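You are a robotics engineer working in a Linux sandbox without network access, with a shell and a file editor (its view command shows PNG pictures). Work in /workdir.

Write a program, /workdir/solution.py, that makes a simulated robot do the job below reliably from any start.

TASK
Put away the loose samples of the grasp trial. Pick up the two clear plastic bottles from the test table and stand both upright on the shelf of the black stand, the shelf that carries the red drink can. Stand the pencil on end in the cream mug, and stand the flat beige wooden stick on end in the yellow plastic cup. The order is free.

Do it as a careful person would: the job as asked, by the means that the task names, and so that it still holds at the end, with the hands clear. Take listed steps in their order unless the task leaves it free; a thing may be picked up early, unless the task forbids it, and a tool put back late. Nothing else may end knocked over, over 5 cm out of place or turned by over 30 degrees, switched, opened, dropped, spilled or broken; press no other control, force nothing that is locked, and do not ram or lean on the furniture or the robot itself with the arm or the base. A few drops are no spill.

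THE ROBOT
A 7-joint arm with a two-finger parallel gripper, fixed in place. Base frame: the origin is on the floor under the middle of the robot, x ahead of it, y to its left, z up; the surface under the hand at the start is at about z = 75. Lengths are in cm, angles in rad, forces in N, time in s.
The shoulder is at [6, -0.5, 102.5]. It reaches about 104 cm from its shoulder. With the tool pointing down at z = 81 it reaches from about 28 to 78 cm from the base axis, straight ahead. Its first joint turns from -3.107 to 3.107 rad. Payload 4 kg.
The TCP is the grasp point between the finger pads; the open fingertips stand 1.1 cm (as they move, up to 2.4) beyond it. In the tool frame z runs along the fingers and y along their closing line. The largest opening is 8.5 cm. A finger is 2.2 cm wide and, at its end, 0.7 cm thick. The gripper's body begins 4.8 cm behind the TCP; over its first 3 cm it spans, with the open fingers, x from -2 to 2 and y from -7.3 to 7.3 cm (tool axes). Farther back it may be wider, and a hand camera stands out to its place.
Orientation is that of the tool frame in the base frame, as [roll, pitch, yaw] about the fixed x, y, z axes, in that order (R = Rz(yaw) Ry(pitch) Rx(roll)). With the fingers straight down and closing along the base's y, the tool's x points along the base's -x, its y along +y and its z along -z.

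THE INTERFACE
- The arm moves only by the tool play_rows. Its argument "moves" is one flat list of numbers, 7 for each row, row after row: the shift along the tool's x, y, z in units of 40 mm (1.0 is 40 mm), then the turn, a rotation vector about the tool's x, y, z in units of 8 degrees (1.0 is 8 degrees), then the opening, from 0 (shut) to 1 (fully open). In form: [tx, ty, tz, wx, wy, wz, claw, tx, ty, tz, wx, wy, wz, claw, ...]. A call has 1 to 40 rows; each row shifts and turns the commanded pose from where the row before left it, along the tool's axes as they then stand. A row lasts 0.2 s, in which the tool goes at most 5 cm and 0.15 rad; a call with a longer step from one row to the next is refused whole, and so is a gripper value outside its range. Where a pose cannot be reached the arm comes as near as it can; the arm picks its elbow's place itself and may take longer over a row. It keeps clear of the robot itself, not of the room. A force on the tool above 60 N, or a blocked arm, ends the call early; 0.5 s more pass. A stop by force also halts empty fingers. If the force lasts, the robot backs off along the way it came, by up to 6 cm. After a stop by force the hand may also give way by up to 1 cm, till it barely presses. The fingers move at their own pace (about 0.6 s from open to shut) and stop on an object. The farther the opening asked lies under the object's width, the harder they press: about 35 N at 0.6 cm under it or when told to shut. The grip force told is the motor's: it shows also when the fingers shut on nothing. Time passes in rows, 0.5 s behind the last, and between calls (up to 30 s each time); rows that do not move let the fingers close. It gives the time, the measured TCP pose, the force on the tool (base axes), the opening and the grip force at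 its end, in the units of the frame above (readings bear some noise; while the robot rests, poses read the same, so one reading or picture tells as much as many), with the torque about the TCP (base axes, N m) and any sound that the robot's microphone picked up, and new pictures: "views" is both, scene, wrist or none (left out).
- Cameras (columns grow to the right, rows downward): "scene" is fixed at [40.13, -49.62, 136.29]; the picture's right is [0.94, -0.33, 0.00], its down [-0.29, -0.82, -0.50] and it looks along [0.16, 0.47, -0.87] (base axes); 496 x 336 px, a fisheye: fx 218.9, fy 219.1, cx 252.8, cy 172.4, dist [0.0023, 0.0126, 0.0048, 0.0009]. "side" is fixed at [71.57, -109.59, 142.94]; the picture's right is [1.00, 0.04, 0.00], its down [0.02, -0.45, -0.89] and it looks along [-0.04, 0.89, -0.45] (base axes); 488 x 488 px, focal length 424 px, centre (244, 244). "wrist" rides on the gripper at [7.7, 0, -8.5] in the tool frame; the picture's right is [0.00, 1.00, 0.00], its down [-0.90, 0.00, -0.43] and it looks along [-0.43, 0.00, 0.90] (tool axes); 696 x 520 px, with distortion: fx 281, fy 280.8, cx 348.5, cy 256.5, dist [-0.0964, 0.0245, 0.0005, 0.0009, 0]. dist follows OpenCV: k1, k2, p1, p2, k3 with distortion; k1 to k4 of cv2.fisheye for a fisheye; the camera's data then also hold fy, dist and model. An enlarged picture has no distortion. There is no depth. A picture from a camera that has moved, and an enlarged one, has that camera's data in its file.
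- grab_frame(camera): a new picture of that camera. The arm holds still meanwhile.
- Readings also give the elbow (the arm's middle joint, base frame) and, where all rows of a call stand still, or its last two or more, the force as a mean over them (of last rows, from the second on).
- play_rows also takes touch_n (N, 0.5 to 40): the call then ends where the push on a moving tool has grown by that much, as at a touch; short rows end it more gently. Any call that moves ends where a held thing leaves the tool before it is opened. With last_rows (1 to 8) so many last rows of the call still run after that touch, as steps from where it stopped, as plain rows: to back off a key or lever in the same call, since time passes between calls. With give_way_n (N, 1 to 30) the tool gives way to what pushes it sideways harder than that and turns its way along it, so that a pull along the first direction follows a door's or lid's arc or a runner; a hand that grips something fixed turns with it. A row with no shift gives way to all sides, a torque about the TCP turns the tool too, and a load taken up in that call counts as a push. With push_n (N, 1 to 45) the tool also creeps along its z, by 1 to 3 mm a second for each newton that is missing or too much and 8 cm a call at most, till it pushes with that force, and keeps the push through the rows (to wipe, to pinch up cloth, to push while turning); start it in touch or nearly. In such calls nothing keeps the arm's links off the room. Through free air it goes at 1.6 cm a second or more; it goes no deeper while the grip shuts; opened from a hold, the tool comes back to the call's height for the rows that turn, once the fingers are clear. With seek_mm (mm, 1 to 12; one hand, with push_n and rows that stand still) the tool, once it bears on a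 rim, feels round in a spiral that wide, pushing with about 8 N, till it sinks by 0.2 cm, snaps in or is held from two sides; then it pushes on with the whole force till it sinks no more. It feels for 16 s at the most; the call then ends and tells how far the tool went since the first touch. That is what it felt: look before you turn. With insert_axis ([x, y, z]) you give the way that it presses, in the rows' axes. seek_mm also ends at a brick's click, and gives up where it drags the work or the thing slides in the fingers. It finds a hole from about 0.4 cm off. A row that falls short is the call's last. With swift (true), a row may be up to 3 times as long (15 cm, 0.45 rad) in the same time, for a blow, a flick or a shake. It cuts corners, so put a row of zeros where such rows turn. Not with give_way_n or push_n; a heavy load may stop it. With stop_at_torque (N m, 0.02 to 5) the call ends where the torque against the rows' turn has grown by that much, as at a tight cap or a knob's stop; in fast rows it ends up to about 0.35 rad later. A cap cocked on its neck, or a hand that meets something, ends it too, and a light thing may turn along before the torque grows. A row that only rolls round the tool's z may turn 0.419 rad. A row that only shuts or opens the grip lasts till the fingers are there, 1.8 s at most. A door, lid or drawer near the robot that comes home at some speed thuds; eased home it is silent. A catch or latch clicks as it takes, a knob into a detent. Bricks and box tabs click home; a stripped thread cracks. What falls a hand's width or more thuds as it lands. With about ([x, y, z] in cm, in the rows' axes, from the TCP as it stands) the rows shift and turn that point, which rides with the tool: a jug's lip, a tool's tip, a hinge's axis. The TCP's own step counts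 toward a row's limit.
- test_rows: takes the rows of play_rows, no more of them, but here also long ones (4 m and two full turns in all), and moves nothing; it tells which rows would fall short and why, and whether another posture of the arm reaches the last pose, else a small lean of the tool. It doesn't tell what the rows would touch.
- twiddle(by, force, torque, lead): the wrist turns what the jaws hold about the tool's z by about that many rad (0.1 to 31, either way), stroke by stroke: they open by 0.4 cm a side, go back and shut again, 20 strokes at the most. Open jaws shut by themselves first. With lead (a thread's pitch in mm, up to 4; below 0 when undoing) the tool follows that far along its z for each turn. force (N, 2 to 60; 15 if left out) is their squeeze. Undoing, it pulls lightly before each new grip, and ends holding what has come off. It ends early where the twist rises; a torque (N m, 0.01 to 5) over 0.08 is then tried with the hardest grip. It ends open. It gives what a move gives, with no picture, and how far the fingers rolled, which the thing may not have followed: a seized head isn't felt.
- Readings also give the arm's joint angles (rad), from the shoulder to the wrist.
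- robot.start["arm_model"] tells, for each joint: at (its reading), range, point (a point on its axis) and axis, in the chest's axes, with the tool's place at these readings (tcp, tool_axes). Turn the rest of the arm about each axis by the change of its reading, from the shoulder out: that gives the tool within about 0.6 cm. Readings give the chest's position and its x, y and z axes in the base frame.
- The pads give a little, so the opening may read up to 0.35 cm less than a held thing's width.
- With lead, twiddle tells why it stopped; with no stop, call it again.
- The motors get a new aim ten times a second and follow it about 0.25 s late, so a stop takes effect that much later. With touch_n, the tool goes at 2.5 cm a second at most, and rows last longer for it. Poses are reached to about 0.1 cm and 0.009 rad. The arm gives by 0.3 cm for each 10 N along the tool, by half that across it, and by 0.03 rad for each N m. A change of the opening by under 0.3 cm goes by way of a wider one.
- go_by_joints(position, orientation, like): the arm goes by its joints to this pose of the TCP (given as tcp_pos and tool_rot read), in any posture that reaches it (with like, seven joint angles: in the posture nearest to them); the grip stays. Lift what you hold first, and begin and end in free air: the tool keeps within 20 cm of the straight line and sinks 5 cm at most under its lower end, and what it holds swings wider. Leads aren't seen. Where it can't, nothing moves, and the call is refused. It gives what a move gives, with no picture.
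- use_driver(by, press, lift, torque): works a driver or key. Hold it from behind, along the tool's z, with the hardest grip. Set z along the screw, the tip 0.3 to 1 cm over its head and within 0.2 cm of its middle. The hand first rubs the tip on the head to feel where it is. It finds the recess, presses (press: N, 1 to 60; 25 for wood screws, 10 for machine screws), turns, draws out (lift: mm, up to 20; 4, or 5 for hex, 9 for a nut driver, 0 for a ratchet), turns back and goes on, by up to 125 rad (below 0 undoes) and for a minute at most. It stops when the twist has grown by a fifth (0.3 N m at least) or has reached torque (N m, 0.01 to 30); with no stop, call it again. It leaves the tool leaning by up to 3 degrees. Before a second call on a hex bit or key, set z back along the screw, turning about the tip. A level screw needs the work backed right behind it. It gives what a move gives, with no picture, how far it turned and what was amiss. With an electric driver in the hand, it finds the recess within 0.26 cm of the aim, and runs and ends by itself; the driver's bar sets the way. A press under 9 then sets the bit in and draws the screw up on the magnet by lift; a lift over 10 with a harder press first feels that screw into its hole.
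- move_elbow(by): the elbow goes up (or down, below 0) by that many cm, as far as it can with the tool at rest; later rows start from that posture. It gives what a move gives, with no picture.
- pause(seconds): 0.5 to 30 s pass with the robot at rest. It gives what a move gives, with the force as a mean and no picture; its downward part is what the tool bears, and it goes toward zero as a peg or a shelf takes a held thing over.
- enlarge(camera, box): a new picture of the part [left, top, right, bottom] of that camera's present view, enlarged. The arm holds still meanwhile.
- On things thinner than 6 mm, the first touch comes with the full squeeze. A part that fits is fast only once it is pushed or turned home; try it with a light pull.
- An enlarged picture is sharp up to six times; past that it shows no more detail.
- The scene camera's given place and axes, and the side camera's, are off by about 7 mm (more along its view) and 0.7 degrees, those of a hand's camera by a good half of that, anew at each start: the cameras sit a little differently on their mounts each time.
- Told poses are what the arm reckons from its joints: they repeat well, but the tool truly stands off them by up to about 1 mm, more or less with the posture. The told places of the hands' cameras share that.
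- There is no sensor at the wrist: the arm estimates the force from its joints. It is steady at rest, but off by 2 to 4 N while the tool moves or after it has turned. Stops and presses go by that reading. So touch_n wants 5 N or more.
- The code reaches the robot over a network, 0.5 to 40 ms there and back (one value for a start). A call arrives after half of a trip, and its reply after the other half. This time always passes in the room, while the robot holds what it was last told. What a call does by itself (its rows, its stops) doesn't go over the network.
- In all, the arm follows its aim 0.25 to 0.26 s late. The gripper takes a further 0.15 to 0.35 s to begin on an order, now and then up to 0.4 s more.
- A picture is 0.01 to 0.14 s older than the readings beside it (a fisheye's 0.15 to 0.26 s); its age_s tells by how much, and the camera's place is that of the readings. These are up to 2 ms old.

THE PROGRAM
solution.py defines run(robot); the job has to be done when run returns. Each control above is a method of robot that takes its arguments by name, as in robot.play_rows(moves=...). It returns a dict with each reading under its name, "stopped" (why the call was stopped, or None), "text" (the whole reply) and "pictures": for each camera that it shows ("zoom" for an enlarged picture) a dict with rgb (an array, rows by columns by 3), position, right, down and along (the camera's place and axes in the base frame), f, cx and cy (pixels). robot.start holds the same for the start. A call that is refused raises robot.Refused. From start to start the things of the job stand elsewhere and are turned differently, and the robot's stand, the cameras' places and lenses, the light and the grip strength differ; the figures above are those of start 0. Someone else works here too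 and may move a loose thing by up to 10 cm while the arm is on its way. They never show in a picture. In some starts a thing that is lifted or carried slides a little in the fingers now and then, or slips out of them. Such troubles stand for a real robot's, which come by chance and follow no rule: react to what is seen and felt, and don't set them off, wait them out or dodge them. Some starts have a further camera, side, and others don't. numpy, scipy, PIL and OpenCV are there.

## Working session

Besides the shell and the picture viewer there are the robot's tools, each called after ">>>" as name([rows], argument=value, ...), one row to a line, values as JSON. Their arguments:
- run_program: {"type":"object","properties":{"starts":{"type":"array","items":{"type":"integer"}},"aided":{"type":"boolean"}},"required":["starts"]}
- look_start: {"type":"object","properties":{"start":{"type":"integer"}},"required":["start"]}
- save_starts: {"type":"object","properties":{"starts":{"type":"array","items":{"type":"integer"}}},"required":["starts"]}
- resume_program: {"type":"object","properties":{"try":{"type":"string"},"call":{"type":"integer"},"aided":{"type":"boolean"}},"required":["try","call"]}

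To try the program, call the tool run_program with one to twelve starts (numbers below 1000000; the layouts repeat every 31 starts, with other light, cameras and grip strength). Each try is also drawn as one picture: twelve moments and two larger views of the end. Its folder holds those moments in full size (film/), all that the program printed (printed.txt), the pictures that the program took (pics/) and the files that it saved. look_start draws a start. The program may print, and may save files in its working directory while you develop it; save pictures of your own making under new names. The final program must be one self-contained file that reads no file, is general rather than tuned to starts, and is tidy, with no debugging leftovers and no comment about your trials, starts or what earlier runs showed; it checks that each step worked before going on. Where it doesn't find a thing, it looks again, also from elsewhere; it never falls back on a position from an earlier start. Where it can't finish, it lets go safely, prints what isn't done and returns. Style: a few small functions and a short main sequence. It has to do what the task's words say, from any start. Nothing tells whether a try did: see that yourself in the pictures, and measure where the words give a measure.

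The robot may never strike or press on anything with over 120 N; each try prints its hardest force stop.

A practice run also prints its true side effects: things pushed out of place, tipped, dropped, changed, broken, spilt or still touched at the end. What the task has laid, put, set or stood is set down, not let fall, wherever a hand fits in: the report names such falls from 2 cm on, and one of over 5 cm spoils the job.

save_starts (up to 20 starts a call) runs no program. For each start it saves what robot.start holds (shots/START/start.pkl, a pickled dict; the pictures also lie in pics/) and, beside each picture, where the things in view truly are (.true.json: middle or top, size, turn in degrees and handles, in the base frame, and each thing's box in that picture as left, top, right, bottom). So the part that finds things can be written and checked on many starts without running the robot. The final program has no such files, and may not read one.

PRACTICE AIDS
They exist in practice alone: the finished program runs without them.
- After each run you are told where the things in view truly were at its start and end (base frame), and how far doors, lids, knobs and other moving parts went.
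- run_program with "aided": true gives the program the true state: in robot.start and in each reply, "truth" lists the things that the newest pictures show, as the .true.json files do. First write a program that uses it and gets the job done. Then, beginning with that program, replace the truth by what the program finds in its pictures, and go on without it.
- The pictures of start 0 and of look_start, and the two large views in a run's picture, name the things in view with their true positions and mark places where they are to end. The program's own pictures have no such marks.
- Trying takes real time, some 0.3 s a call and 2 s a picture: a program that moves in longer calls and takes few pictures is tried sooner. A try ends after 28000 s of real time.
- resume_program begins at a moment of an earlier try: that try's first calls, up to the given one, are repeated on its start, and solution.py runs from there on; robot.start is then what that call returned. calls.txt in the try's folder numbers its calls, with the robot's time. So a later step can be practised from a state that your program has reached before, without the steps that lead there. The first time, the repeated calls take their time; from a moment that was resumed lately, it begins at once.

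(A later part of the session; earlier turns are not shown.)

>>> run_program(starts=[1,2,3,4,5,6,10,16], aided=true)

```text
start 1: the program ran to its end; ended at 233 s after 103 calls; force stops 0; side effects: none; picture: runs/008_start1/film.png
truly, at the start (base frame, cm): water bottle middle [69.4, -34.9, 78.1], turned -121.0 degrees; black stand shelf top [96.8, 14.8, 100.6], turned -90.0 degrees; water bottle middle [83.1, -19.7, 78.1], turned -21.0 degrees; pencil middle [39.6, -10.8, 75.5], turned 85.0 degrees; mug middle [32.0, 27.9, 79.7], turned 179.0 degrees; black stand middle [96.7, 12.5, 95.7], turned -90.0 degrees; wooden spacer middle [27.3, -31.4, 75.9], turned 78.0 degrees; plastic cup middle [55.6, 8.8, 80.0], turned -6.0 degrees
truly, at the end (base frame, cm): water bottle middle [98.2, 5.1, 110.7], turned 144.0 degrees; black stand shelf top [96.8, 14.8, 100.6], turned -90.0 degrees; water bottle middle [83.2, 5.1, 110.7], turned 99.0 degrees; pencil middle [33.9, 25.3, 83.1], turned 86.0 degrees; mug middle [32.0, 27.9, 79.7], turned 179.0 degrees; black stand middle [96.7, 12.5, 95.7], turned -90.0 degrees; wooden spacer middle [55.5, 8.8, 82.7], turned -36.0 degrees; plastic cup middle [55.6, 8.8, 80.0], turned -6.0 degrees; bottle cap middle [83.2, 5.1, 120.6], turned 99.0 degrees; bottle cap middle [98.2, 5.1, 120.6], turned 144.0 degrees; drink can middle [88.0, 13.1, 106.7], turned -162.0 degrees; serial cable middle [72.3, -13.7, 76.7]; gripper cable middle [68.8, -16.5, 75.8]; earth lead middle [65.9, -22.6, 75.3]
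truly, parts that move: remote dimmer button slides from 0 (shut) to 1 (open) mm: -0 at the start, -0 to -0 on the way, -0 at the end; remote brighter button slides from 0 (shut) to 1 (open) mm: -0 at the start, -0 to -0 on the way, -0 at the end; remote page two button slides from 0 (shut) to 1 (open) mm: -0 at the start, -0 to -0 on the way, -0 at the end; rail carriage slides from 0 (shut) to 90 (open) mm: 0 at the start, 0 to 0 on the way, 0 at the end
  3.69] w 0.9 30.8 F [-0.1  0.3  1.2]
   t=162.2  pencil [33.1, 27.4, 83.5] 24.0 91 [75.7, 91.3] inhand [2.75 0.96 3.6 ] w 3.82 0.0 F [-1.3 -0.1 -1.6]
   t=163.8 MOVED pencil [33.9, 25.3, 83.1] 86.0 109 [75.6, 90.7] inhand [4.31 0.67 8.92] w 3.82 0.0 F [ 0.6  1.8 -0.7]
grasp (-1, 25, -1) [-1.47  0.74 -0.41  1.51  0.01  1.28  2.47]
   t=186.1  wooden spacer [27.3, -31.4, 75.9] 78.0 0 [75.0, 76.8] inhand [3.19 0.   5.11] w 4.72 0.1 F [-1.6  0.  -0.3]
   t=188.3  wooden spacer [27.3, -31.4, 75.9] 78.0 0 [75.0, 76.8] inhand [3.81 0.   3.84] w 4.72 0.0 F [1.4 0.6 0.3]
[-0.01 -0.    0.01] [-1.45  0.91 -0.37  1.57  0.05  1.07  2.49]
   t=189.9  wooden spacer [27.3, -31.4, 75.9] 78.0 0 [75.0, 76.8] inhand [3.82 0.   3.84] w 2.18 30.7 F [1.3 0.3 0.4]
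   t=190.6  wooden spacer [27.3, -31.4, 75.9] 78.0 0 [75.0, 76.8] inhand [3.82 0.   3.84] w 2.18 30.3 F [1.3 0.5 0.4]
   t=192.8  wooden spacer [27.3, -31.4, 87.9] 78.0 0 [87.0, 88.9] inhand [3.8  0.01 3.88] w 2.18 30.7 F [0.5 1.3 0.5]
place 1.1524239382125088 [55.12  7.01 88.07] [ 0.23  0.88 -0.42] [-0.59  0.65  0.    1.68 -1.04  1.49 -0.75]
   t=195.4  wooden spacer [37.4, -26.6, 92.1] 42.0 16 [90.6, 93.5] inhand [ 3.89 -0.02  3.84] w 2.18 30.5 F [ 0.4  0.5 -2. ]
   t=200.4  wooden spacer [44.9, -20.6, 90.9] -21.0 61 [85.3, 96.6] inhand [3.91 0.05 3.88] w 2.18 30.3 F [ 0.3 -1.   0. ]
   t=204.3  wooden spacer [53.8, 2.1, 95.9] 2.0 90 [88.6, 103.2] inhand [3.88 0.04 3.85] w 2.18 30.9 F [ 3.2 -2.   2.5]
   t=205.0  wooden spacer [53.7, 2.0, 95.9] 115.0 90 [88.6, 103.2] inhand [3.86 0.04 3.79] w 2.18 30.2 F [ 2.6 -1.7  1.7]
   t=206.6  wooden spacer [55.6, 8.8, 93.9] -84.0 90 [86.6, 101.2] inhand [3.89 0.   3.87] w 2.18 31.0 F [ 0.9 -2.2  0.8]
   t=207.3  wooden spacer [55.6, 8.8, 93.9] -85.0 90 [86.6, 101.2] inhand [3.87 0.   3.86] w 2.18 31.1 F [ 0.8 -2.   1.1]
   t=211.6  wooden spacer [55.6, 8.9, 84.5] 104.0 90 [77.2, 91.9] inhand [3.91 0.03 3.9 ] w 2.18 30.7 F [-0.4 -0.5 -1.1]
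   t=214.6  wooden spacer [55.6, 8.8, 82.7] 102.0 90 [75.4, 90.0] inhand [ 3.91 -0.02  3.81] w 2.18 31.0 F [1.7 3.  1.9]
   STOP stopped in row 12: the force on the tool changed by as much as was asked; the commanded pose now lies on the row's line, as far along as the tool got None
touch [ 0.    0.03 -0.22]
   t=215.3  wooden spacer [55.6, 8.8, 82.7] 103.0 90 [75.4, 90.0] inhand [ 3.91 -0.02  3.81] w 2.18 30.7 F [1.5 2.9 2. ]
   t=216.5  wooden spacer [55.5, 8.8, 82.7] -36.0 90 [75.4, 90.0] inhand [3.9  0.07 3.82] w 5.19 0.0 F [1.1 0.3 1. ]

start 2: the program crashed; ended at 137 s after 87 calls; force stops 0; side effects: none; picture: runs/008_start2/film.png
truly, at the start (base frame, cm): water bottle middle [69.4, -54.9, 78.1], turned -121.0 degrees; black stand shelf top [96.7, -5.2, 100.6], turned -90.0 degrees; water bottle middle [83.1, -39.7, 78.1], turned -21.0 degrees; pencil middle [32.7, -15.0, 75.5], turned -175.0 degrees; mug middle [40.1, -3.9, 79.7], turned -4.0 degrees; black stand middle [96.7, -7.5, 95.7], turned -90.0 degrees; wooden spacer middle [39.4, -55.8, 75.9], turned -125.0 degrees; plastic cup middle [66.3, -12.3, 80.0], turned -7.0 degrees
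truly, at the end (base frame, cm): water bottle middle [69.4, -54.9, 78.1], turned -121.0 degrees; black stand shelf top [96.7, -5.2, 100.6], turned -90.0 degrees; water bottle middle [83.1, -39.7, 78.1], turned -21.0 degrees; pencil middle [32.7, -15.0, 75.5], turned -175.0 degrees; mug middle [40.1, -3.9, 79.7], turned -4.0 degrees; black stand middle [96.7, -7.5, 95.7], turned -90.0 degrees; wooden spacer middle [66.7, -12.2, 82.7], turned 60.0 degrees; plastic cup middle [66.3, -12.3, 80.0], turned -7.0 degrees
truly, parts that move: rail carriage slides from 0 (shut) to 90 (open) mm: 0 at the start, 0 to 0 on the way, 0 at the end
75.0, 76.8] inhand [ 3.78 -0.07  3.83] w 2.18 43.9 F [-2.5 -1.6 -0.1]
   t=103.3  wooden spacer [39.8, -55.5, 88.0] -125.0 0 [87.1, 88.9] inhand [ 3.84 -0.03  3.8 ] w 2.18 43.6 F [-1.6 -1.4 -2.3]
place 4.0714165897219345 [ 64.51 -12.78  88.07] [ 0.88  0.23 -0.42] [-0.73  0.41  0.    2.19 -1.84  0.9  -0.58]
   t=106.1  wooden spacer [40.7, -44.0, 88.2] -144.0 31 [83.6, 92.7] inhand [ 3.85 -0.05  3.78] w 2.18 43.6 F [-1.1  0.5 -3.2]
   t=108.5  wooden spacer [50.0, -35.4, 92.8] -110.0 62 [86.0, 99.7] inhand [ 3.89 -0.12  4.  ] w 2.18 43.9 F [-2.5  0.8 -5.4]
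   t=112.3  wooden spacer [59.7, -14.2, 95.9] 12.0 91 [88.6, 103.3] inhand [ 3.83 -0.12  3.97] w 2.18 43.5 F [-0.2  2.  -1.7]
   t=113.1  wooden spacer [59.7, -14.2, 95.9] 11.0 91 [88.6, 103.3] inhand [ 3.84 -0.11  3.97] w 2.18 44.2 F [-0.1  2.3 -2.2]
   t=114.7  wooden spacer [66.5, -12.4, 93.9] 16.0 92 [86.6, 101.3] inhand [ 3.81 -0.15  4.05] w 2.18 44.0 F [-1.2  2.4 -3.4]
   t=115.4  wooden spacer [66.5, -12.4, 93.9] 17.0 92 [86.6, 101.3] inhand [ 3.81 -0.14  4.04] w 2.18 44.2 F [-0.8  2.7 -4. ]
   t=119.9  wooden spacer [66.4, -12.3, 84.5] 28.0 91 [77.1, 91.8] inhand [ 3.78 -0.05  3.99] w 2.18 44.3 F [ 2.1 -1.3 -0.1]
   t=122.8  wooden spacer [66.5, -12.3, 82.7] 27.0 92 [75.4, 90.1] inhand [ 3.84 -0.07  4.06] w 2.18 43.5 F [-0.8  1.4  1.3]
   STOP stopped in row 12: the force on the tool changed by as much as was asked; the commanded pose now lies on the row's line, as far along as the tool got None
touch [-0.02  0.   -0.18]
   t=123.5  wooden spacer [66.5, -12.3, 82.7] 27.0 92 [75.4, 90.1] inhand [ 3.84 -0.07  4.05] w 2.18 43.5 F [-0.9  1.7  1.2]
   t=124.7  wooden spacer [66.6, -12.2, 82.7] 15.0 91 [75.4, 90.0] inhand [ 3.78 -0.02  4.16] w 5.15 0.2 F [-1.7  2.1  0.8]
Traceback (most recent call last):
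  File "solution.py", line 420, in run
    go_view(arm,pose((*(corner()+(-5,-22)),120),(.7,.6,-.4),UP),'endstand')
    ~~~~~~~^^^^^^^^^^^^^^^^^^^^^^^^^^^^^^^^^^^^^^^^^^^^^^^^^^^^^^^^^^^^^^^^
  File "solution.py", line 335, in go_view
    arm.begin([[T]],hand_balls(8.5),obstacles()); refresh(arm,tag)
    ~~~~~~~~~^^^^^^^^^^^^^^^^^^^^^^^^^^^^^^^^^^^
  File "solution.py", line 270, in begin
    raise Setback("no clear posture reaches there")
<run_path>.Setback: no clear posture reaches there

start 3: the program ran to its end; ended at 280 s after 139 calls; force stops 0; side effects: none; picture: runs/008_start3/film.png
truly, at the start (base frame, cm): water bottle middle [69.4, -34.9, 78.1], turned -121.0 degrees; black stand shelf top [96.7, 14.8, 100.6], turned -90.0 degrees; water bottle middle [83.1, -19.7, 78.1], turned -21.0 degrees; pencil middle [34.9, -5.1, 75.5], turned 151.0 degrees; mug middle [44.5, 39.0, 79.7], turned 52.0 degrees; black stand middle [96.7, 12.5, 95.7], turned -90.0 degrees; wooden spacer middle [30.1, -45.0, 75.9], turned -51.0 degrees; plastic cup middle [51.0, 9.2, 80.0], turned 119.0 degrees
truly, at the end (base frame, cm): water bottle middle [97.4, 4.4, 110.7], turned 145.0 degrees; black stand shelf top [96.7, 14.8, 100.6], turned -90.0 degrees; water bottle middle [83.2, 4.8, 110.7], turned 95.0 degrees; pencil middle [43.9, 38.9, 82.2], turned -126.0 degrees; mug middle [44.5, 39.0, 79.7], turned 52.0 degrees; black stand middle [96.7, 12.5, 95.7], turned -90.0 degrees; wooden spacer middle [50.9, 9.3, 82.7], turned -53.0 degrees; plastic cup middle [51.0, 9.2, 80.0], turned 119.0 degrees; bottle cap middle [83.2, 4.8, 120.6], turned 95.0 degrees; bottle cap middle [97.4, 4.4, 120.6], turned 145.0 degrees; drink can middle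 [88.0, 13.1, 106.7], turned -162.0 degrees; serial cable middle [72.3, -13.6, 76.7]; gripper cable middle [68.8, -16.5, 75.8]; earth lead middle [66.0, -22.6, 75.3]; test plug middle [64.0, -28.8, 75.5], turned -128.0 degrees
truly, parts that move: remote power button slides from 0 (shut) to 1 (open) mm: -0 at the start, -0 to -0 on the way, -0 at the end; remote brighter button slides from 0 (shut) to 1 (open) mm: -0 at the start, -0 to -0 on the way, -0 at the end; remote dimmer button slides from 0 (shut) to 1 (open) mm: -0 at the start, -0 to -0 on the way, -0 at the end; remote page two button slides from 0 (shut) to 1 (open) mm: -0 at the start, -0 to -0 on the way, -0 at the end; turntable run button slides from 0 (shut) to 2 (open) mm: -0 at the start, -0 to -0 on the way, -0 at the end; rail carriage slides from 0 (shut) to 90 (open) mm: 0 at the start, 0 to 0 on the way, 0 at the end
ts way: the held thing left the tool; the commanded pose is now the measured one')
grasp (-1, 15, -1) [-0.22  0.57  1.03  2.04 -0.9   0.71  0.92]
   t=211.2 MOVED wooden spacer [30.0, -45.2, 75.9] -50.0 0 [75.0, 76.8] inhand [3.74 8.07 4.33] w 4.74 0.1 F [-1.   0.5 -0.1]
[ 0.03  0.08 -0.01] [-0.44  0.73  0.73  2.12 -1.32  0.5   1.3 ]
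FAIL Setback('missed')
grasp (-1, 15, -1) [-0.5   0.56  0.94  1.99 -0.89  0.74  1.08]
   t=237.2  wooden spacer [30.0, -45.2, 75.9] -50.0 0 [75.0, 76.8] inhand [ 3.63 -0.02  4.29] w 4.74 0.1 F [ 0.1 -0.4  0.2]
   t=239.1  wooden spacer [30.0, -45.2, 75.9] -50.0 0 [75.0, 76.8] inhand [4.03 0.05 3.02] w 4.74 0.2 F [-0.7  0.6  0.6]
[0.02 0.01 0.04] [-0.69  0.73  0.67  2.07 -1.27  0.53  1.45]
   t=240.8  wooden spacer [30.0, -45.2, 75.9] -50.0 0 [75.0, 76.8] inhand [4.04 0.05 3.02] w 2.18 29.7 F [-0.6  0.9  0.2]
   t=241.6  wooden spacer [30.0, -45.2, 75.9] -50.0 0 [75.0, 76.8] inhand [4.03 0.05 3.03] w 2.18 29.9 F [-0.3  0.8  0.1]
   t=243.7  wooden spacer [30.1, -45.2, 87.9] -50.0 0 [86.9, 88.8] inhand [ 3.99 -0.02  2.99] w 2.18 29.4 F [-0.3  1.2 -1.8]
place 1.7200494490020484 [50.53  7.44 87.69] [ 0.25  0.93 -0.26] [-0.68  0.7   0.    1.84 -1.08  1.58 -0.54]
   t=246.4  wooden spacer [37.6, -30.8, 92.1] -51.0 41 [88.2, 96.1] inhand [ 4.02 -0.02  3.08] w 2.18 29.8 F [-1.6 -1.3 -2.2]
   t=250.6  wooden spacer [49.2, 2.5, 96.0] 61.0 90 [88.7, 103.4] inhand [ 4.08 -0.01  3.01] w 2.18 30.0 F [-2.6 -3.3  0.3]
   t=251.3  wooden spacer [49.2, 2.5, 96.0] 48.0 90 [88.7, 103.4] inhand [4.07 0.02 3.02] w 2.18 29.4 F [-2.4 -3.1  0.6]
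   t=253.0  wooden spacer [51.0, 9.3, 94.0] 55.0 90 [86.7, 101.3] inhand [3.98 0.04 3.04] w 2.18 29.6 F [-3.3 -3.1  0.7]
   t=253.7  wooden spacer [51.0, 9.2, 94.0] 45.0 90 [86.7, 101.3] inhand [4.02 0.04 2.99] w 2.18 29.4 F [-2.9 -2.4  0.4]
   t=258.0  wooden spacer [51.0, 9.2, 84.5] 120.0 90 [77.2, 91.9] inhand [ 4.04 -0.03  3.01] w 2.18 29.3 F [ 0.3 -0.2  0. ]
   t=261.1  wooden spacer [51.0, 9.3, 82.7] 115.0 90 [75.4, 90.0] inhand [ 4.03 -0.02  3.05] w 2.18 29.8 F [-0.2 -0.4  1.9]
   STOP stopped in row 13: the force on the tool changed by as much as was asked; the commanded pose now lies on the row's line, as far along as the tool got None
touch [-0.02  0.02 -0.31]
   t=261.8  wooden spacer [51.0, 9.3, 82.7] 120.0 90 [75.4, 90.0] inhand [ 4.03 -0.03  3.06] w 2.18 29.8 F [ 0.1 -0.9  1.3]
   t=263.1  wooden spacer [50.9, 9.3, 82.7] -53.0 90 [75.4, 90.0] inhand [4.04 0.06 3.04] w 5.22 0.0 F [ 0.8 -0.5  0.3]

start 4: the program ran to its end; ended at 233 s after 104 calls; force stops 0; side effects: none; picture: runs/008_start4/film.png
truly, at the start (base frame, cm): water bottle middle [69.4, -34.9, 78.1], turned -121.0 degrees; black stand shelf top [96.8, 14.8, 100.6], turned -90.0 degrees; water bottle middle [83.1, -19.7, 78.1], turned -21.0 degrees; pencil middle [37.2, -7.3, 75.5], turned -61.0 degrees; mug middle [56.2, 23.6, 79.7], turned -122.0 degrees; black stand middle [96.7, 12.5, 95.7], turned -90.0 degrees; wooden spacer middle [39.7, -39.2, 75.9], turned -93.0 degrees; plastic cup middle [62.3, 9.7, 80.0], turned -85.0 degrees
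truly, at the end (base frame, cm): water bottle middle [98.1, 4.9, 110.7], turned 147.0 degrees; black stand shelf top [96.8, 14.8, 100.6], turned -90.0 degrees; water bottle middle [83.1, 5.0, 110.7], turned 98.0 degrees; pencil middle [57.2, 25.4, 83.5], turned 158.0 degrees; mug middle [56.2, 23.6, 79.7], turned -122.0 degrees; black stand middle [96.7, 12.5, 95.7], turned -90.0 degrees; wooden spacer middle [62.3, 9.7, 82.7], turned -34.0 degrees; plastic cup middle [62.3, 9.7, 80.0], turned -85.0 degrees; bottle cap middle [83.1, 5.0, 120.6], turned 98.0 degrees; bottle cap middle [98.1, 4.9, 120.6], turned 147.0 degrees; drink can middle [88.0, 13.1, 106.7], turned -162.0 degrees; serial cable middle [72.3, -13.7, 76.7]; gripper cable middle [68.8, -16.5, 75.8]; earth lead middle [65.9, -22.6, 75.3]
truly, parts that move: remote dimmer button slides from 0 (shut) to 1 (open) mm: -0 at the start, -0 to -0 on the way, -0 at the end; remote power button slides from 0 (shut) to 1 (open) mm: -0 at the start, -0 to -0 on the way, -0 at the end; remote page two button slides from 0 (shut) to 1 (open) mm: -0 at the start, -0 to -0 on the way, -0 at the end; rail carriage slides from 0 (shut) to 90 (open) mm: 0 at the start, 0 to 0 on the way, 0 at the end
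by as much as was asked; the commanded pose now lies on the row's line, as far along as the tool got None
touch [ 0.09  0.06 -0.24]
   t=163.8  pencil [57.3, 25.4, 83.6] -100.0 90 [75.7, 91.4] inhand [2.6  0.12 3.74] w 0.88 31.7 F [ 0.5 -1.6 -0.8]
   t=165.0  pencil [57.2, 25.4, 83.5] -135.0 90 [75.7, 91.4] inhand [2.7  0.11 3.79] w 3.85 0.0 F [ 1.2 -1.4 -1.6]
grasp (-1, 25, -1) [-0.85  0.54 -0.43  1.92  0.96  0.77 -1.85]
   t=189.4  wooden spacer [39.7, -39.2, 75.9] -93.0 0 [75.0, 76.8] inhand [3.17 0.05 5.2 ] w 4.67 0.2 F [ 0.5 -0.3  0.6]
   t=191.6  wooden spacer [39.7, -39.2, 75.9] -93.0 0 [75.0, 76.8] inhand [3.83 0.06 3.87] w 4.67 0.1 F [-0.5  0.5  0.5]
[0.04 0.04 0.03] [-0.72  0.73 -0.25  1.99  1.25  0.58 -2.2 ]
   t=192.9  wooden spacer [39.8, -39.2, 75.9] -93.0 1 [75.0, 76.8] inhand [ 3.81 -0.04  3.87] w 2.2 31.9 F [-0.9  0.7  0.5]
   t=193.7  wooden spacer [39.8, -39.2, 75.9] -93.0 1 [75.0, 76.8] inhand [ 3.81 -0.04  3.87] w 2.2 32.1 F [-0.9  0.7  0.7]
   t=195.8  wooden spacer [39.6, -39.3, 87.8] -93.0 1 [86.9, 88.8] inhand [3.86 0.06 3.92] w 2.2 32.0 F [ 0.  -1.6 -0.8]
place 1.5227844356027453 [61.37  8.09 88.07] [ 0.45  0.78 -0.42] [-0.83  0.62 -0.45  1.84 -1.11  1.04 -0.87]
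   t=199.5  wooden spacer [53.5, -16.3, 90.6] -71.0 35 [85.6, 95.5] inhand [ 3.92 -0.01  3.8 ] w 2.2 31.8 F [0.1 0.6 0.2]
   t=203.1  wooden spacer [58.8, 3.5, 96.0] 128.0 90 [88.6, 103.3] inhand [ 3.81 -0.05  3.76] w 2.2 31.8 F [ 1.7 -0.9 -1.4]
   t=203.8  wooden spacer [58.8, 3.5, 96.0] 130.0 90 [88.6, 103.3] inhand [ 3.81 -0.06  3.75] w 2.2 32.0 F [ 1.6 -0.6 -1.5]
   t=205.6  wooden spacer [62.3, 9.7, 94.0] 30.0 90 [86.7, 101.3] inhand [ 3.85 -0.05  3.78] w 2.2 32.3 F [ 1.2 -0.7 -1.5]
   t=206.3  wooden spacer [62.3, 9.7, 94.0] 24.0 90 [86.7, 101.3] inhand [ 3.84 -0.02  3.82] w 2.2 31.7 F [ 1.  -0.7 -1.5]
   t=210.9  wooden spacer [62.3, 9.7, 84.5] 139.0 90 [77.2, 91.8] inhand [ 3.85 -0.05  3.79] w 2.2 31.3 F [2.  0.1 1.9]
   t=213.8  wooden spacer [62.3, 9.7, 82.7] 145.0 90 [75.4, 90.0] inhand [ 3.86 -0.    3.81] w 2.2 31.5 F [-0.5 -0.6  0.9]
   STOP stopped in row 12: the force on the tool changed by as much as was asked; the commanded pose now lies on the row's line, as far along as the tool got None
touch [ 0.03  0.03 -0.26]
   t=214.6  wooden spacer [62.3, 9.7, 82.7] 144.0 90 [75.4, 90.0] inhand [ 3.86 -0.01  3.82] w 2.2 32.4 F [-0.2 -0.5  0.7]
   t=215.9  wooden spacer [62.3, 9.7, 82.7] -34.0 90 [75.4, 90.0] inhand [ 3.86 -0.    3.81] w 5.2 0.1 F [-0.3 -0.4  0.3]

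start 5: the program ran to its end; ended at 266 s after 116 calls; force stops 0; side effects: none; picture: runs/008_start5/film.png
truly, at the start (base frame, cm): water bottle middle [69.4, -39.9, 78.1], turned -121.0 degrees; black stand shelf top [96.8, 9.8, 100.6], turned -90.0 degrees; water bottle middle [83.1, -24.7, 78.1], turned -21.0 degrees; pencil middle [40.6, 8.9, 75.5], turned 126.0 degrees; mug middle [32.4, 30.0, 79.7], turned -113.0 degrees; black stand middle [96.7, 7.5, 95.7], turned -90.0 degrees; wooden spacer middle [28.3, -15.5, 75.9], turned -98.0 degrees; plastic cup middle [59.5, 4.3, 80.0], turned -92.0 degrees
truly, at the end (base frame, cm): water bottle middle [99.7, 0.1, 110.7], turned 137.0 degrees; black stand shelf top [96.8, 9.8, 100.6], turned -90.0 degrees; water bottle middle [84.6, 0.0, 110.7], turned 85.0 degrees; pencil middle [31.7, 31.2, 82.2], turned 5.0 degrees; mug middle [32.4, 30.0, 79.7], turned -113.0 degrees; black stand middle [96.7, 7.5, 95.7], turned -90.0 degrees; wooden spacer middle [59.6, 4.3, 82.7], turned 17.0 degrees; plastic cup middle [59.5, 4.3, 80.0], turned -92.0 degrees; bottle cap middle [84.6, 0.0, 120.6], turned 85.0 degrees; bottle cap middle [99.7, 0.1, 120.6], turned 137.0 degrees; drink can middle [88.0, 8.1, 106.7], turned -162.0 degrees; serial cable middle [72.3, -18.7, 76.7]; gripper cable middle [68.8, -21.5, 75.8]; earth lead middle [65.9, -27.6, 75.3]; test plug middle [64.0, -33.8, 75.5], turned -128.0 degrees
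truly, parts that move: remote dimmer button slides from 0 (shut) to 1 (open) mm: -0 at the start, -0 to -0 on the way, -0 at the end; turntable run button slides from 0 (shut) to 2 (open) mm: -0 at the start, -0 to -0 on the way, -0 at the end
 tool got None
touch [-0.02 -0.   -0.21]
   t=197.0  pencil [33.2, 31.6, 83.6] -1.0 90 [75.7, 91.4] inhand [2.69 0.02 3.65] w 0.88 32.8 F [ 0.8 -0.1 -0.8]
   t=198.3  pencil [31.8, 31.0, 82.2] 7.0 113 [75.4, 89.0] inhand [3.88 1.53 4.41] w 3.83 0.0 F [ 0.7 -0.2 -1.5]
grasp (1, 25, -1) [-1.42  0.53 -0.53  1.97 -0.05  1.01  2.38]
   t=222.2  wooden spacer [28.3, -15.5, 75.9] -98.0 0 [75.0, 76.8] inhand [3.17 0.   5.14] w 4.72 0.1 F [1.6 1.4 0.8]
   t=224.3  wooden spacer [28.3, -15.5, 75.9] -98.0 0 [75.0, 76.8] inhand [3.8  0.02 3.88] w 4.72 0.1 F [-1.   0.1 -1.3]
[-0.01 -0.01  0.05] [-1.35  0.75 -0.44  2.04  0.01  0.73  2.39]
   t=225.4  wooden spacer [28.3, -15.5, 75.9] -98.0 0 [75.0, 76.8] inhand [3.8  0.03 3.88] w 2.2 33.0 F [-0.7 -0.3 -1.3]
   t=226.1  wooden spacer [28.3, -15.5, 75.9] -98.0 0 [75.0, 76.8] inhand [3.8  0.03 3.88] w 2.2 32.3 F [-0.8 -0.5 -1.3]
   t=228.3  wooden spacer [28.3, -15.5, 87.8] -98.0 0 [86.9, 88.7] inhand [3.83 0.03 3.92] w 2.2 32.8 F [-1.9 -0.4 -3.1]
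place 1.0950951653324752 [58.57  5.91 88.07] [ 0.45 -0.78 -0.42] [0.8  0.69 0.   1.6  1.07 1.48 0.81]
   t=232.3  wooden spacer [34.4, -5.7, 92.2] -86.0 44 [86.8, 97.7] inhand [3.82 0.   3.9 ] w 2.2 33.1 F [-0.3 -2.6 -2.1]
   t=235.4  wooden spacer [45.2, 7.4, 94.4] -12.0 88 [87.1, 101.8] inhand [3.89 0.04 3.83] w 2.2 32.7 F [-2.9 -4.4 -4.9]
   t=236.8  wooden spacer [56.1, 10.3, 96.0] -174.0 90 [88.7, 103.3] inhand [3.8  0.03 3.87] w 2.2 33.0 F [-2.8 -5.1 -4.2]
   t=237.5  wooden spacer [56.1, 10.3, 96.0] -164.0 90 [88.7, 103.3] inhand [3.81 0.05 3.92] w 2.2 32.9 F [-2.4 -5.1 -4.8]
   t=239.0  wooden spacer [59.5, 4.2, 93.9] -179.0 90 [86.6, 101.2] inhand [ 3.8  -0.    3.86] w 2.2 32.5 F [-4.3 -3.6 -4.6]
   t=239.7  wooden spacer [59.5, 4.3, 93.9] -171.0 90 [86.6, 101.2] inhand [3.82 0.   3.87] w 2.2 32.8 F [-3.3 -3.5 -4.5]
   t=244.1  wooden spacer [59.6, 4.2, 84.5] 175.0 90 [77.2, 91.8] inhand [3.78 0.03 3.93] w 2.2 32.6 F [-0.3 -1.7  0.5]
   t=247.1  wooden spacer [59.6, 4.3, 82.7] 164.0 90 [75.4, 90.0] inhand [3.84 0.04 3.89] w 2.2 32.9 F [-0.5  1.  -0.8]
   STOP stopped in row 12: the force on the tool changed by as much as was asked; the commanded pose now lies on the row's line, as far along as the tool got None
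touch [ 0.03  0.02 -0.25]
   t=247.8  wooden spacer [59.6, 4.3, 82.7] 160.0 90 [75.4, 90.0] inhand [3.83 0.04 3.9 ] w 2.2 33.2 F [-0.5  0.9 -0.8]
   t=249.1  wooden spacer [59.6, 4.3, 82.7] 17.0 90 [75.4, 90.0] inhand [3.83 0.04 3.89] w 5.2 0.0 F [-0.1  1.2 -1.2]

start 6: the program ran to its end; ended at 188 s after 92 calls; force stops 0; side effects: none; picture: runs/008_start6/film.png
truly, at the start (base frame, cm): water bottle middle [69.4, -34.9, 78.1], turned -121.0 degrees; black stand shelf top [96.7, 14.8, 100.6], turned -90.0 degrees; water bottle middle [83.1, -19.7, 78.1], turned -21.0 degrees; pencil middle [29.4, 0.7, 75.5], turned 7.0 degrees; mug middle [38.1, 10.2, 79.7], turned -91.0 degrees; black stand middle [96.7, 12.5, 95.7], turned -90.0 degrees; wooden spacer middle [31.8, -10.5, 75.9], turned -150.0 degrees; plastic cup middle [59.2, 10.2, 80.0], turned 43.0 degrees
truly, at the end (base frame, cm): water bottle middle [98.1, 5.1, 110.7], turned 145.0 degrees; black stand shelf top [96.7, 14.8, 100.6], turned -90.0 degrees; water bottle middle [83.2, 4.9, 110.7], turned 96.0 degrees; pencil middle [29.4, 0.7, 75.5], turned 7.0 degrees; mug middle [38.1, 10.2, 79.7], turned -91.0 degrees; black stand middle [96.7, 12.5, 95.7], turned -90.0 degrees; wooden spacer middle [59.3, 10.1, 82.7], turned 168.0 degrees; plastic cup middle [59.2, 10.2, 80.0], turned 43.0 degrees; bottle cap middle [83.2, 4.9, 120.6], turned 96.0 degrees; bottle cap middle [98.1, 5.1, 120.6], turned 145.0 degrees; drink can middle [88.0, 13.1, 106.7], turned -162.0 degrees; serial cable middle [72.3, -13.6, 76.7]; gripper cable middle [68.8, -16.5, 75.8]; earth lead middle [66.0, -22.6, 75.3]
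truly, parts that move: remote dimmer button slides from 0 (shut) to 1 (open) mm: -0 at the start, -0 to -0 on the way, -0 at the end; remote brighter button slides from 0 (shut) to 1 (open) mm: -0 at the start, -0 to -0 on the way, -0 at the end; remote page two button slides from 0 (shut) to 1 (open) mm: -0 at the start, -0 to -0 on the way, -0 at the end
 the row's line, as far along as the tool got None
touch [-0.05 -0.03 -0.2 ]
   t=111.4  water bottle [83.2, 5.0, 110.7] 96.0 0 [100.6, 120.9] inhand [0.15 0.07 0.07] w 8.5 0.3 F [-0.1 -1.2  0.4]
FAIL Setback('no clear posture reaches there')
FAIL Setback('no clear posture reaches there')
FAIL Setback('no clear posture reaches there')
grasp (-1, 25, -1) [ 0.33  0.54  0.51  1.92  0.02  1.08 -2.46]
   t=146.4  wooden spacer [31.8, -10.5, 75.9] -150.0 0 [75.0, 76.8] inhand [ 3.15 -0.07  5.23] w 4.72 0.0 F [-0.7  0.6  0.3]
   t=148.5  wooden spacer [31.8, -10.5, 75.9] -150.0 0 [75.0, 76.8] inhand [3.75 0.07 3.77] w 4.72 0.1 F [-0.1  0.4  1.1]
[-0.02 -0.11 -0.04] [ 0.28  0.76  0.46  1.98 -0.07  0.82 -2.44]
   t=150.3  wooden spacer [31.8, -10.6, 75.9] -150.0 0 [75.0, 76.8] inhand [ 3.84 -0.01  3.8 ] w 2.18 24.3 F [ 0.4 -1.1  0.4]
   t=151.0  wooden spacer [31.8, -10.6, 75.9] -150.0 0 [75.0, 76.8] inhand [ 3.83 -0.01  3.81] w 2.18 24.9 F [ 0.3 -1.2  0.8]
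   t=153.2  wooden spacer [31.8, -10.5, 88.0] -150.0 0 [87.1, 88.9] inhand [3.84 0.01 3.78] w 2.18 24.6 F [-0.2 -0.7 -1.7]
place 0.9644189706081858 [58.72  8.41 88.07] [ 0.23  0.88 -0.42] [-0.53  0.69  0.    1.6  -1.07  1.47 -0.82]
   t=157.1  wooden spacer [43.8, -6.4, 90.3] 172.0 63 [83.9, 96.8] inhand [3.85 0.03 3.83] w 2.18 24.9 F [-0.6 -1.8 -0.5]
   t=159.6  wooden spacer [57.5, 3.4, 95.9] 69.0 90 [88.5, 103.2] inhand [ 3.84 -0.06  3.86] w 2.18 25.0 F [-1.8 -2.1  0.6]
   t=160.3  wooden spacer [57.5, 3.4, 95.8] 72.0 90 [88.5, 103.2] inhand [ 3.92 -0.07  3.91] w 2.18 24.5 F [-2.3 -2.4  1.1]
   t=161.8  wooden spacer [59.2, 10.3, 93.9] 74.0 90 [86.6, 101.2] inhand [ 3.91 -0.01  3.93] w 2.18 24.9 F [-0.4 -0.9  0.2]
   t=162.5  wooden spacer [59.2, 10.3, 93.9] 71.0 90 [86.6, 101.2] inhand [ 3.91 -0.01  3.93] w 2.18 25.0 F [-0.6 -1.2  0.7]
   t=167.1  wooden spacer [59.3, 10.3, 84.4] 39.0 91 [77.1, 91.7] inhand [ 3.89 -0.08  3.92] w 2.18 24.5 F [-1.   0.4  0.4]
   t=170.0  wooden spacer [59.3, 10.2, 82.7] 72.0 90 [75.4, 90.0] inhand [ 3.89 -0.07  3.9 ] w 2.18 24.5 F [ 1.  -0.3  0. ]
   STOP stopped in row 12: the force on the tool changed by as much as was asked; the commanded pose now lies on the row's line, as far along as the tool got None
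touch [ 0.03 -0.02 -0.19]
   t=170.7  wooden spacer [59.3, 10.2, 82.7] 71.0 90 [75.4, 90.0] inhand [ 3.89 -0.07  3.91] w 2.18 25.2 F [ 0.7 -0.2  0.1]
   t=171.8  wooden spacer [59.3, 10.1, 82.7] 168.0 90 [75.4, 90.0] inhand [ 3.92 -0.14  3.85] w 5.19 0.0 F [-0.1 -1.5 -0.4]

start 10: the program ran to its end; ended at 222 s after 106 calls; force stops 0; side effects: bottle was dropped, not set down; picture: runs/008_start10/film.png
truly, at the start (base frame, cm): water bottle middle [74.4, -39.9, 78.1], turned -121.0 degrees; black stand shelf top [101.7, 9.8, 100.6], turned -90.0 degrees; water bottle middle [88.1, -24.7, 78.1], turned -21.0 degrees; pencil middle [27.8, 7.8, 75.5], turned 106.0 degrees; mug middle [64.4, 18.9, 79.7], turned -99.0 degrees; black stand middle [101.7, 7.5, 95.7], turned -90.0 degrees; wooden spacer middle [46.8, -12.8, 75.9], turned -104.0 degrees; plastic cup middle [61.5, 3.3, 80.0], turned 115.0 degrees
truly, at the end (base frame, cm): water bottle middle [91.1, 0.0, 110.7], turned 154.0 degrees; black stand shelf top [101.7, 9.8, 100.6], turned -90.0 degrees; water bottle middle [104.2, -29.4, 78.1], turned -26.0 degrees; pencil middle [64.9, 20.7, 83.5], turned 137.0 degrees; mug middle [64.4, 18.9, 79.7], turned -99.0 degrees; black stand middle [101.7, 7.5, 95.7], turned -90.0 degrees; wooden spacer middle [61.7, 3.5, 82.7], turned 56.0 degrees; plastic cup middle [61.5, 3.3, 80.0], turned 115.0 degrees; bottle cap middle [91.1, 0.0, 120.6], turned 154.0 degrees; drink can middle [93.0, 8.1, 106.7], turned -162.0 degrees; serial cable middle [77.3, -18.6, 76.7]; gripper cable middle [73.8, -21.5, 75.8]; earth lead middle [71.0, -27.6, 75.3]; test plug middle [69.0, -33.8, 75.5], turned -128.0 degrees
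truly, parts that move: remote dimmer button slides from 0 (shut) to 1 (open) mm: -0 at the start, -0 to -0 on the way, -0 at the end
nd [2.3  0.03 3.76] w 3.84 0.0 F [ 0.6 -2.6  0.5]
grasp (1, 25, -1) [-0.73  0.61 -0.04  1.7  -0.42  1.07  2.27]
   t=176.6  wooden spacer [46.8, -12.8, 75.9] -104.0 0 [75.0, 76.8] inhand [ 3.15 -0.02  5.15] w 4.71 0.1 F [-1.  -0.6 -1. ]
   t=178.7  wooden spacer [46.8, -12.8, 75.9] -104.0 0 [75.0, 76.8] inhand [ 3.81 -0.01  3.81] w 4.71 0.1 F [-0.4 -0.3  1.5]
[ 0.01 -0.   -0.03] [-0.74  0.8  -0.07  1.76 -0.47  0.84  2.38]
   t=179.8  wooden spacer [46.8, -12.8, 75.9] -104.0 0 [75.0, 76.8] inhand [ 3.81 -0.    3.81] w 2.2 43.7 F [-0.4 -0.6  2. ]
   t=180.6  wooden spacer [46.8, -12.8, 75.9] -104.0 0 [75.0, 76.8] inhand [ 3.81 -0.    3.81] w 2.2 43.7 F [-0.4 -0.7  2. ]
   t=182.7  wooden spacer [46.8, -12.7, 87.9] -104.0 0 [87.0, 88.9] inhand [3.82 0.01 3.81] w 2.2 44.2 F [-0.3  1.4  2.1]
place 1.0943068321816667 [60.57  1.69 88.07] [ 0.45  0.78 -0.42] [-0.66  0.63  0.    1.73 -1.17  1.35 -0.79]
REFUSED it found no way there; nothing moved [-0.71  0.58 -0.02  1.68 -0.42  1.12  2.25] [-0.66  0.63  0.    1.73 -1.17  1.35 -0.79] 
 [[ 45.47  47.17  49.    50.95  52.97  55.02  57.07]
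 [-17.71 -14.54 -11.69  -9.21  -7.14  -5.52  -4.37]
 [ 89.75  90.85  92.32  94.12  96.21  98.54 101.07]]
   t=187.9  wooden spacer [55.6, -8.2, 91.5] 177.0 50 [88.0, 95.0] inhand [ 3.92 -0.    3.76] w 2.2 43.5 F [-2.9  2.2 -0.5]
   t=193.0  wooden spacer [58.1, -2.7, 95.7] -120.0 91 [88.4, 103.0] inhand [ 4.01 -0.06  4.06] w 2.2 44.3 F [-4.3  2.  -0.4]
   t=193.8  wooden spacer [58.1, -2.7, 95.7] -121.0 91 [88.4, 103.0] inhand [ 4.02 -0.05  4.06] w 2.2 43.9 F [-4.4  1.5 -0.3]
   t=195.3  wooden spacer [61.6, 3.4, 93.4] -116.0 91 [86.1, 100.7] inhand [ 4.27 -0.05  4.13] w 2.2 43.7 F [-3.4  0.8 -0.6]
   t=196.0  wooden spacer [61.6, 3.4, 93.4] -117.0 91 [86.1, 100.7] inhand [ 4.3  -0.05  4.17] w 2.2 43.9 F [-3.6  1.1 -0.3]
   t=200.3  wooden spacer [61.6, 3.4, 84.0] -115.0 91 [76.6, 91.3] inhand [ 4.29 -0.03  4.16] w 2.2 43.7 F [-0.3 -0.8 -0.5]
   t=202.7  wooden spacer [61.6, 3.4, 82.7] -116.0 91 [75.4, 90.0] inhand [ 4.33 -0.05  4.19] w 2.2 43.7 F [0.3 0.4 2.6]
   STOP stopped in row 9: the force on the tool changed by as much as was asked; the commanded pose now lies on the row's line, as far along as the tool got None
touch [0.01 0.02 0.32]
   t=203.4  wooden spacer [61.6, 3.4, 82.7] -116.0 91 [75.4, 90.0] inhand [ 4.32 -0.05  4.2 ] w 2.2 43.4 F [0.4 0.3 2.7]
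   t=204.6  wooden spacer [61.6, 3.4, 82.7] -120.0 91 [75.4, 90.0] inhand [ 4.31 -0.05  4.19] w 5.17 0.1 F [ 1.3 -0.2  2. ]

start 16: the program ran to its end; ended at 226 s after 103 calls; force stops 0; side effects: none; picture: runs/008_start16/film.png
truly, at the start (base frame, cm): water bottle middle [69.4, -34.9, 78.1], turned -121.0 degrees; black stand shelf top [96.8, 14.8, 100.6], turned -90.0 degrees; water bottle middle [83.1, -19.7, 78.1], turned -21.0 degrees; pencil middle [25.0, -17.7, 75.4], turned 147.0 degrees; mug middle [39.3, 29.2, 79.7], turned 51.0 degrees; black stand middle [96.7, 12.5, 95.7], turned -90.0 degrees; wooden spacer middle [42.6, -44.0, 75.9], turned -97.0 degrees; plastic cup middle [51.1, 8.1, 80.0], turned -178.0 degrees
truly, at the end (base frame, cm): water bottle middle [98.2, 5.1, 110.7], turned 145.0 degrees; black stand shelf top [96.8, 14.8, 100.6], turned -90.0 degrees; water bottle middle [83.3, 5.2, 110.7], turned 100.0 degrees; pencil middle [37.1, 28.6, 82.2], turned -47.0 degrees; mug middle [39.3, 29.2, 79.7], turned 51.0 degrees; black stand middle [96.7, 12.5, 95.7], turned -90.0 degrees; wooden spacer middle [51.2, 8.1, 82.7], turned 165.0 degrees; plastic cup middle [51.1, 8.1, 80.0], turned -178.0 degrees; bottle cap middle [83.3, 5.2, 120.6], turned 100.0 degrees; bottle cap middle [98.2, 5.1, 120.6], turned 145.0 degrees; drink can middle [88.0, 13.1, 106.7], turned -162.0 degrees; serial cable middle [72.3, -13.7, 76.7]; gripper cable middle [68.8, -16.5, 75.8]; earth lead middle [65.9, -22.6, 75.3]
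truly, parts that move: remote power button slides from 0 (shut) to 1 (open) mm: -0 at the start, -0 to -0 on the way, -0 at the end; remote brighter button slides from 0 (shut) to 1 (open) mm: -0 at the start, -0 to -0 on the way, -0 at the end; remote dimmer button slides from 0 (shut) to 1 (open) mm: -0 at the start, -0 to -0 on the way, -0 at the end; remote page two button slides from 0 (shut) to 1 (open) mm: -0 at the start, -0 to -0 on the way, -0 at the end; remote page four button slides from 0 (shut) to 1 (open) mm: -0 at the start, -0 to -0 on the way, -0 at the end; rail carriage slides from 0 (shut) to 90 (open) mm: 0 at the start, 0 to 0 on the way, 0 at the end
.09 -0.32]
   t=159.3  pencil [38.0, 27.8, 83.6] -133.0 90 [75.7, 91.4] inhand [ 2.55 -0.07  3.68] w 0.88 36.8 F [0.8 1.3 0.6]
   t=160.5  pencil [38.4, 28.6, 83.5] -119.0 90 [75.7, 91.3] inhand [2.66 0.89 3.67] w 3.85 0.1 F [ 0.9  1.5 -1. ]
   t=162.1 MOVED pencil [37.1, 28.6, 82.2] -47.0 126 [75.5, 88.8] inhand [ 4.61  0.23 10.31] w 3.85 0.2 F [ 0.9 -0.7  1.5]
grasp (-1, 25, -1) [-0.6   0.6  -0.01  1.72  0.63  0.72 -1.56]
   t=185.1  wooden spacer [42.6, -44.0, 75.9] -97.0 0 [75.0, 76.8] inhand [3.15 0.06 5.22] w 4.69 0.1 F [-0.9 -1.9  2.5]
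   t=187.2  wooden spacer [42.6, -44.0, 75.9] -97.0 0 [75.0, 76.8] inhand [ 3.84 -0.07  3.88] w 4.69 0.0 F [ 1.6 -0.2 -0.3]
[-0.07  0.05  0.06] [-0.53  0.78  0.09  1.79  0.74  0.48 -1.74]
   t=188.3  wooden spacer [42.5, -44.0, 75.9] -97.0 0 [75.0, 76.8] inhand [3.85 0.04 3.89] w 2.2 36.5 F [ 2.  -0.1 -0.3]
   t=189.0  wooden spacer [42.5, -44.0, 75.9] -97.0 0 [75.0, 76.8] inhand [3.85 0.04 3.89] w 2.2 37.1 F [ 2.1 -0.2 -0.5]
   t=191.1  wooden spacer [42.6, -44.0, 87.9] -97.0 0 [86.9, 88.8] inhand [3.85 0.   3.83] w 2.2 36.6 F [ 2.9  0.8 -2.2]
place 0.9149171617726517 [50.62  6.31 88.07] [ 0.23  0.88 -0.42] [-0.66  0.6   0.    1.8  -0.99  1.5  -0.68]
   t=194.5  wooden spacer [43.9, -22.4, 92.6] -78.0 36 [87.6, 97.7] inhand [ 3.82 -0.03  3.92] w 2.2 36.4 F [ 2.4 -1.  -0.1]
   t=197.8  wooden spacer [49.3, 1.4, 95.9] -101.0 90 [88.6, 103.2] inhand [ 3.91 -0.02  3.86] w 2.2 36.9 F [ 1.7  4.8 -0.2]
   t=198.5  wooden spacer [49.3, 1.4, 95.9] -98.0 90 [88.6, 103.2] inhand [ 3.9  -0.01  3.89] w 2.2 36.6 F [2.1 4.8 0.2]
   t=200.0  wooden spacer [51.1, 8.2, 93.9] -173.0 90 [86.6, 101.2] inhand [3.84 0.02 3.96] w 2.2 36.6 F [2.6 4.3 1.1]
   t=200.7  wooden spacer [51.1, 8.1, 93.9] -174.0 90 [86.6, 101.2] inhand [ 3.9  -0.01  3.88] w 2.2 36.2 F [2.8 4.3 1.4]
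   t=205.2  wooden spacer [51.1, 8.1, 84.3] -114.0 90 [77.0, 91.7] inhand [3.93 0.04 3.89] w 2.2 36.9 F [-0.7  2.   0. ]
   t=208.2  wooden spacer [51.2, 8.1, 82.7] -93.0 90 [75.4, 90.0] inhand [ 3.87 -0.02  3.89] w 2.2 37.0 F [-0.7  0.5  0.5]
   STOP stopped in row 12: the force on the tool changed by as much as was asked; the commanded pose now lies on the row's line, as far along as the tool got None
touch [ 0.06 -0.03 -0.22]
   t=208.9  wooden spacer [51.2, 8.1, 82.7] -95.0 90 [75.4, 90.0] inhand [ 3.88 -0.02  3.9 ] w 2.2 36.2 F [-0.8  0.6  0.2]
   t=210.1  wooden spacer [51.2, 8.1, 82.7] 165.0 90 [75.4, 90.0] inhand [ 3.87 -0.02  3.89] w 5.21 0.1 F [-0.8  0.6 -0.6]
```

```bash
cd /workdir; for s in 2 3 10; do echo == $s; grep -v "^ \[\|REFUSED" runs/008_start$s/printed.txt | sed 's/water bottle/B/;s/wooden spacer/W/;s/ F \[.*//;s/the commanded pose.*got//;s/the commanded pose.*one//' | grep -B3 -A2 "left the tool\|FAIL" | cut -c1-140 | head -42; done; grep -c MOVED runs/008*/printed.txt
```

```text
== 2
FAIL Setback('no clear posture reaches there')
FAIL Setback('no clear posture reaches there')
FAIL Setback('no clear posture reaches there')
FAIL Setback('no clear posture reaches there')
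FAIL Setback('no clear posture reaches there')
FAIL Setback('no clear posture reaches there')
FAIL Setback('no clear posture reaches there')
FAIL Setback('no clear posture reaches there')
FAIL Setback('no clear posture reaches there')
grasp (-1, 25, -1) [-0.73  0.86  0.06  1.18  0.44  1.08 -1.62]
   t=68.0  W [39.4, -55.8, 75.9] -125.0 0 [75.0, 76.8] inhand [ 3.19 -0.09  5.24] w 4.72 0.1
--
   t=72.0  W [39.5, -55.9, 75.9] -125.0 0 [75.0, 76.8] inhand [ 3.76 -0.04  3.92] w 2.18 43.7
   t=72.7  W [39.5, -55.9, 75.9] -125.0 0 [75.0, 76.8] inhand [ 3.76 -0.04  3.92] w 2.18 43.0
   t=74.9 MOVED W [39.8, -55.5, 75.9] -125.0 0 [75.0, 76.8] inhand [-0.83 -0.08 12.61] w 0.0 28.1
   STOP stopped in row 8: the held thing left the tool; 
FAIL Setback('lost')
grasp (-1, 25, -1) [-0.73  0.86  0.04  1.17  0.46  1.09 -1.64]
   t=96.4  W [39.8, -55.5, 75.9] -125.0 0 [75.0, 76.8] inhand [ 3.14 -0.03  5.12] w 4.68 0.0
== 3
   t=190.9  W [30.1, -45.0, 87.9] -52.0 0 [87.0, 88.8] inhand [ 4.01 -0.    2.99] w 2.18 29.9
place 1.7245478335848774 [50.53  7.44 87.69] [ 0.25  0.93 -0.26] [-0.68  0.7   0.    1.84 -1.08  1.58 -0.54]
   t=193.5 MOVED W [36.2, -39.9, 75.9] -50.0 0 [75.0, 76.8] inhand [ 9.32 16.63 11.46] w 0.0 24.0
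   STOP the held thing left the tool;  thud
FAIL Setback('the arm stopped on its way: the held thing left the tool; ')
grasp (-1, 15, -1) [-0.22  0.57  1.03  2.04 -0.9   0.71  0.92]
   t=211.2 MOVED W [30.0, -45.2, 75.9] -50.0 0 [75.0, 76.8] inhand [3.74 8.07 4.33] w 4.74 0.1
[ 0.03  0.08 -0.01] [-0.44  0.73  0.73  2.12 -1.32  0.5   1.3 ]
FAIL Setback('missed')
grasp (-1, 15, -1) [-0.5   0.56  0.94  1.99 -0.89  0.74  1.08]
   t=237.2  W [30.0, -45.2, 75.9] -50.0 0 [75.0, 76.8] inhand [ 3.63 -0.02  4.29] w 4.74 0.1
== 10
   t=86.3  B [88.1, -24.7, 78.1] -21.0 90 [73.6, 82.6] inhand [-0.02  0.06  0.75] w 5.85 15.8
   t=88.4  B [84.6, -23.3, 89.8] -21.0 90 [85.2, 94.4] inhand [0.02 0.02 0.83] w 5.85 15.4
place inf 5.177947077106863 [ 83.05   3.   110.75] [1. 0. 0.] [-0.67  1.19 -1.56  1.74  2.81  1.06 -1.66]
FAIL AssertionError()
   t=89.2  B [84.6, -23.3, 89.9] -21.0 90 [85.4, 94.5] inhand [0.02 0.04 0.8 ] w 5.85 15.4
   t=90.4 MOVED B [96.3, -26.2, 78.2] -28.0 91 [74.3, 82.0] inhand [-1.47 -5.91 16.44] w 8.51 0.1
   STOP None thud
   t=96.6 MOVED B [104.2, -29.4, 78.1] -26.0 90 [74.2, 82.0] inhand [ 17.67 -20.51  53.41] w 8.51 0.1
FAIL Setback('no clear posture reaches there')
FAIL Setback('no clear posture reaches there')
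grasp (1, 25, -1) [ 0.98  0.31  0.04  2.27  0.43  0.89 -2.56]
   t=121.0  pencil [27.8, 7.8, 75.5] 106.0 0 [75.0, 75.9] inhand [ 1.98 -0.01  5.01] w 3.38 0.0
runs/008_start1/printed.txt:1
runs/008_start10/printed.txt:2
runs/008_start16/printed.txt:1
runs/008_start2/printed.txt:1
runs/008_start3/printed.txt:2
runs/008_start4/printed.txt:0
runs/008_start5/printed.txt:1
runs/008_start6/printed.txt:0
```

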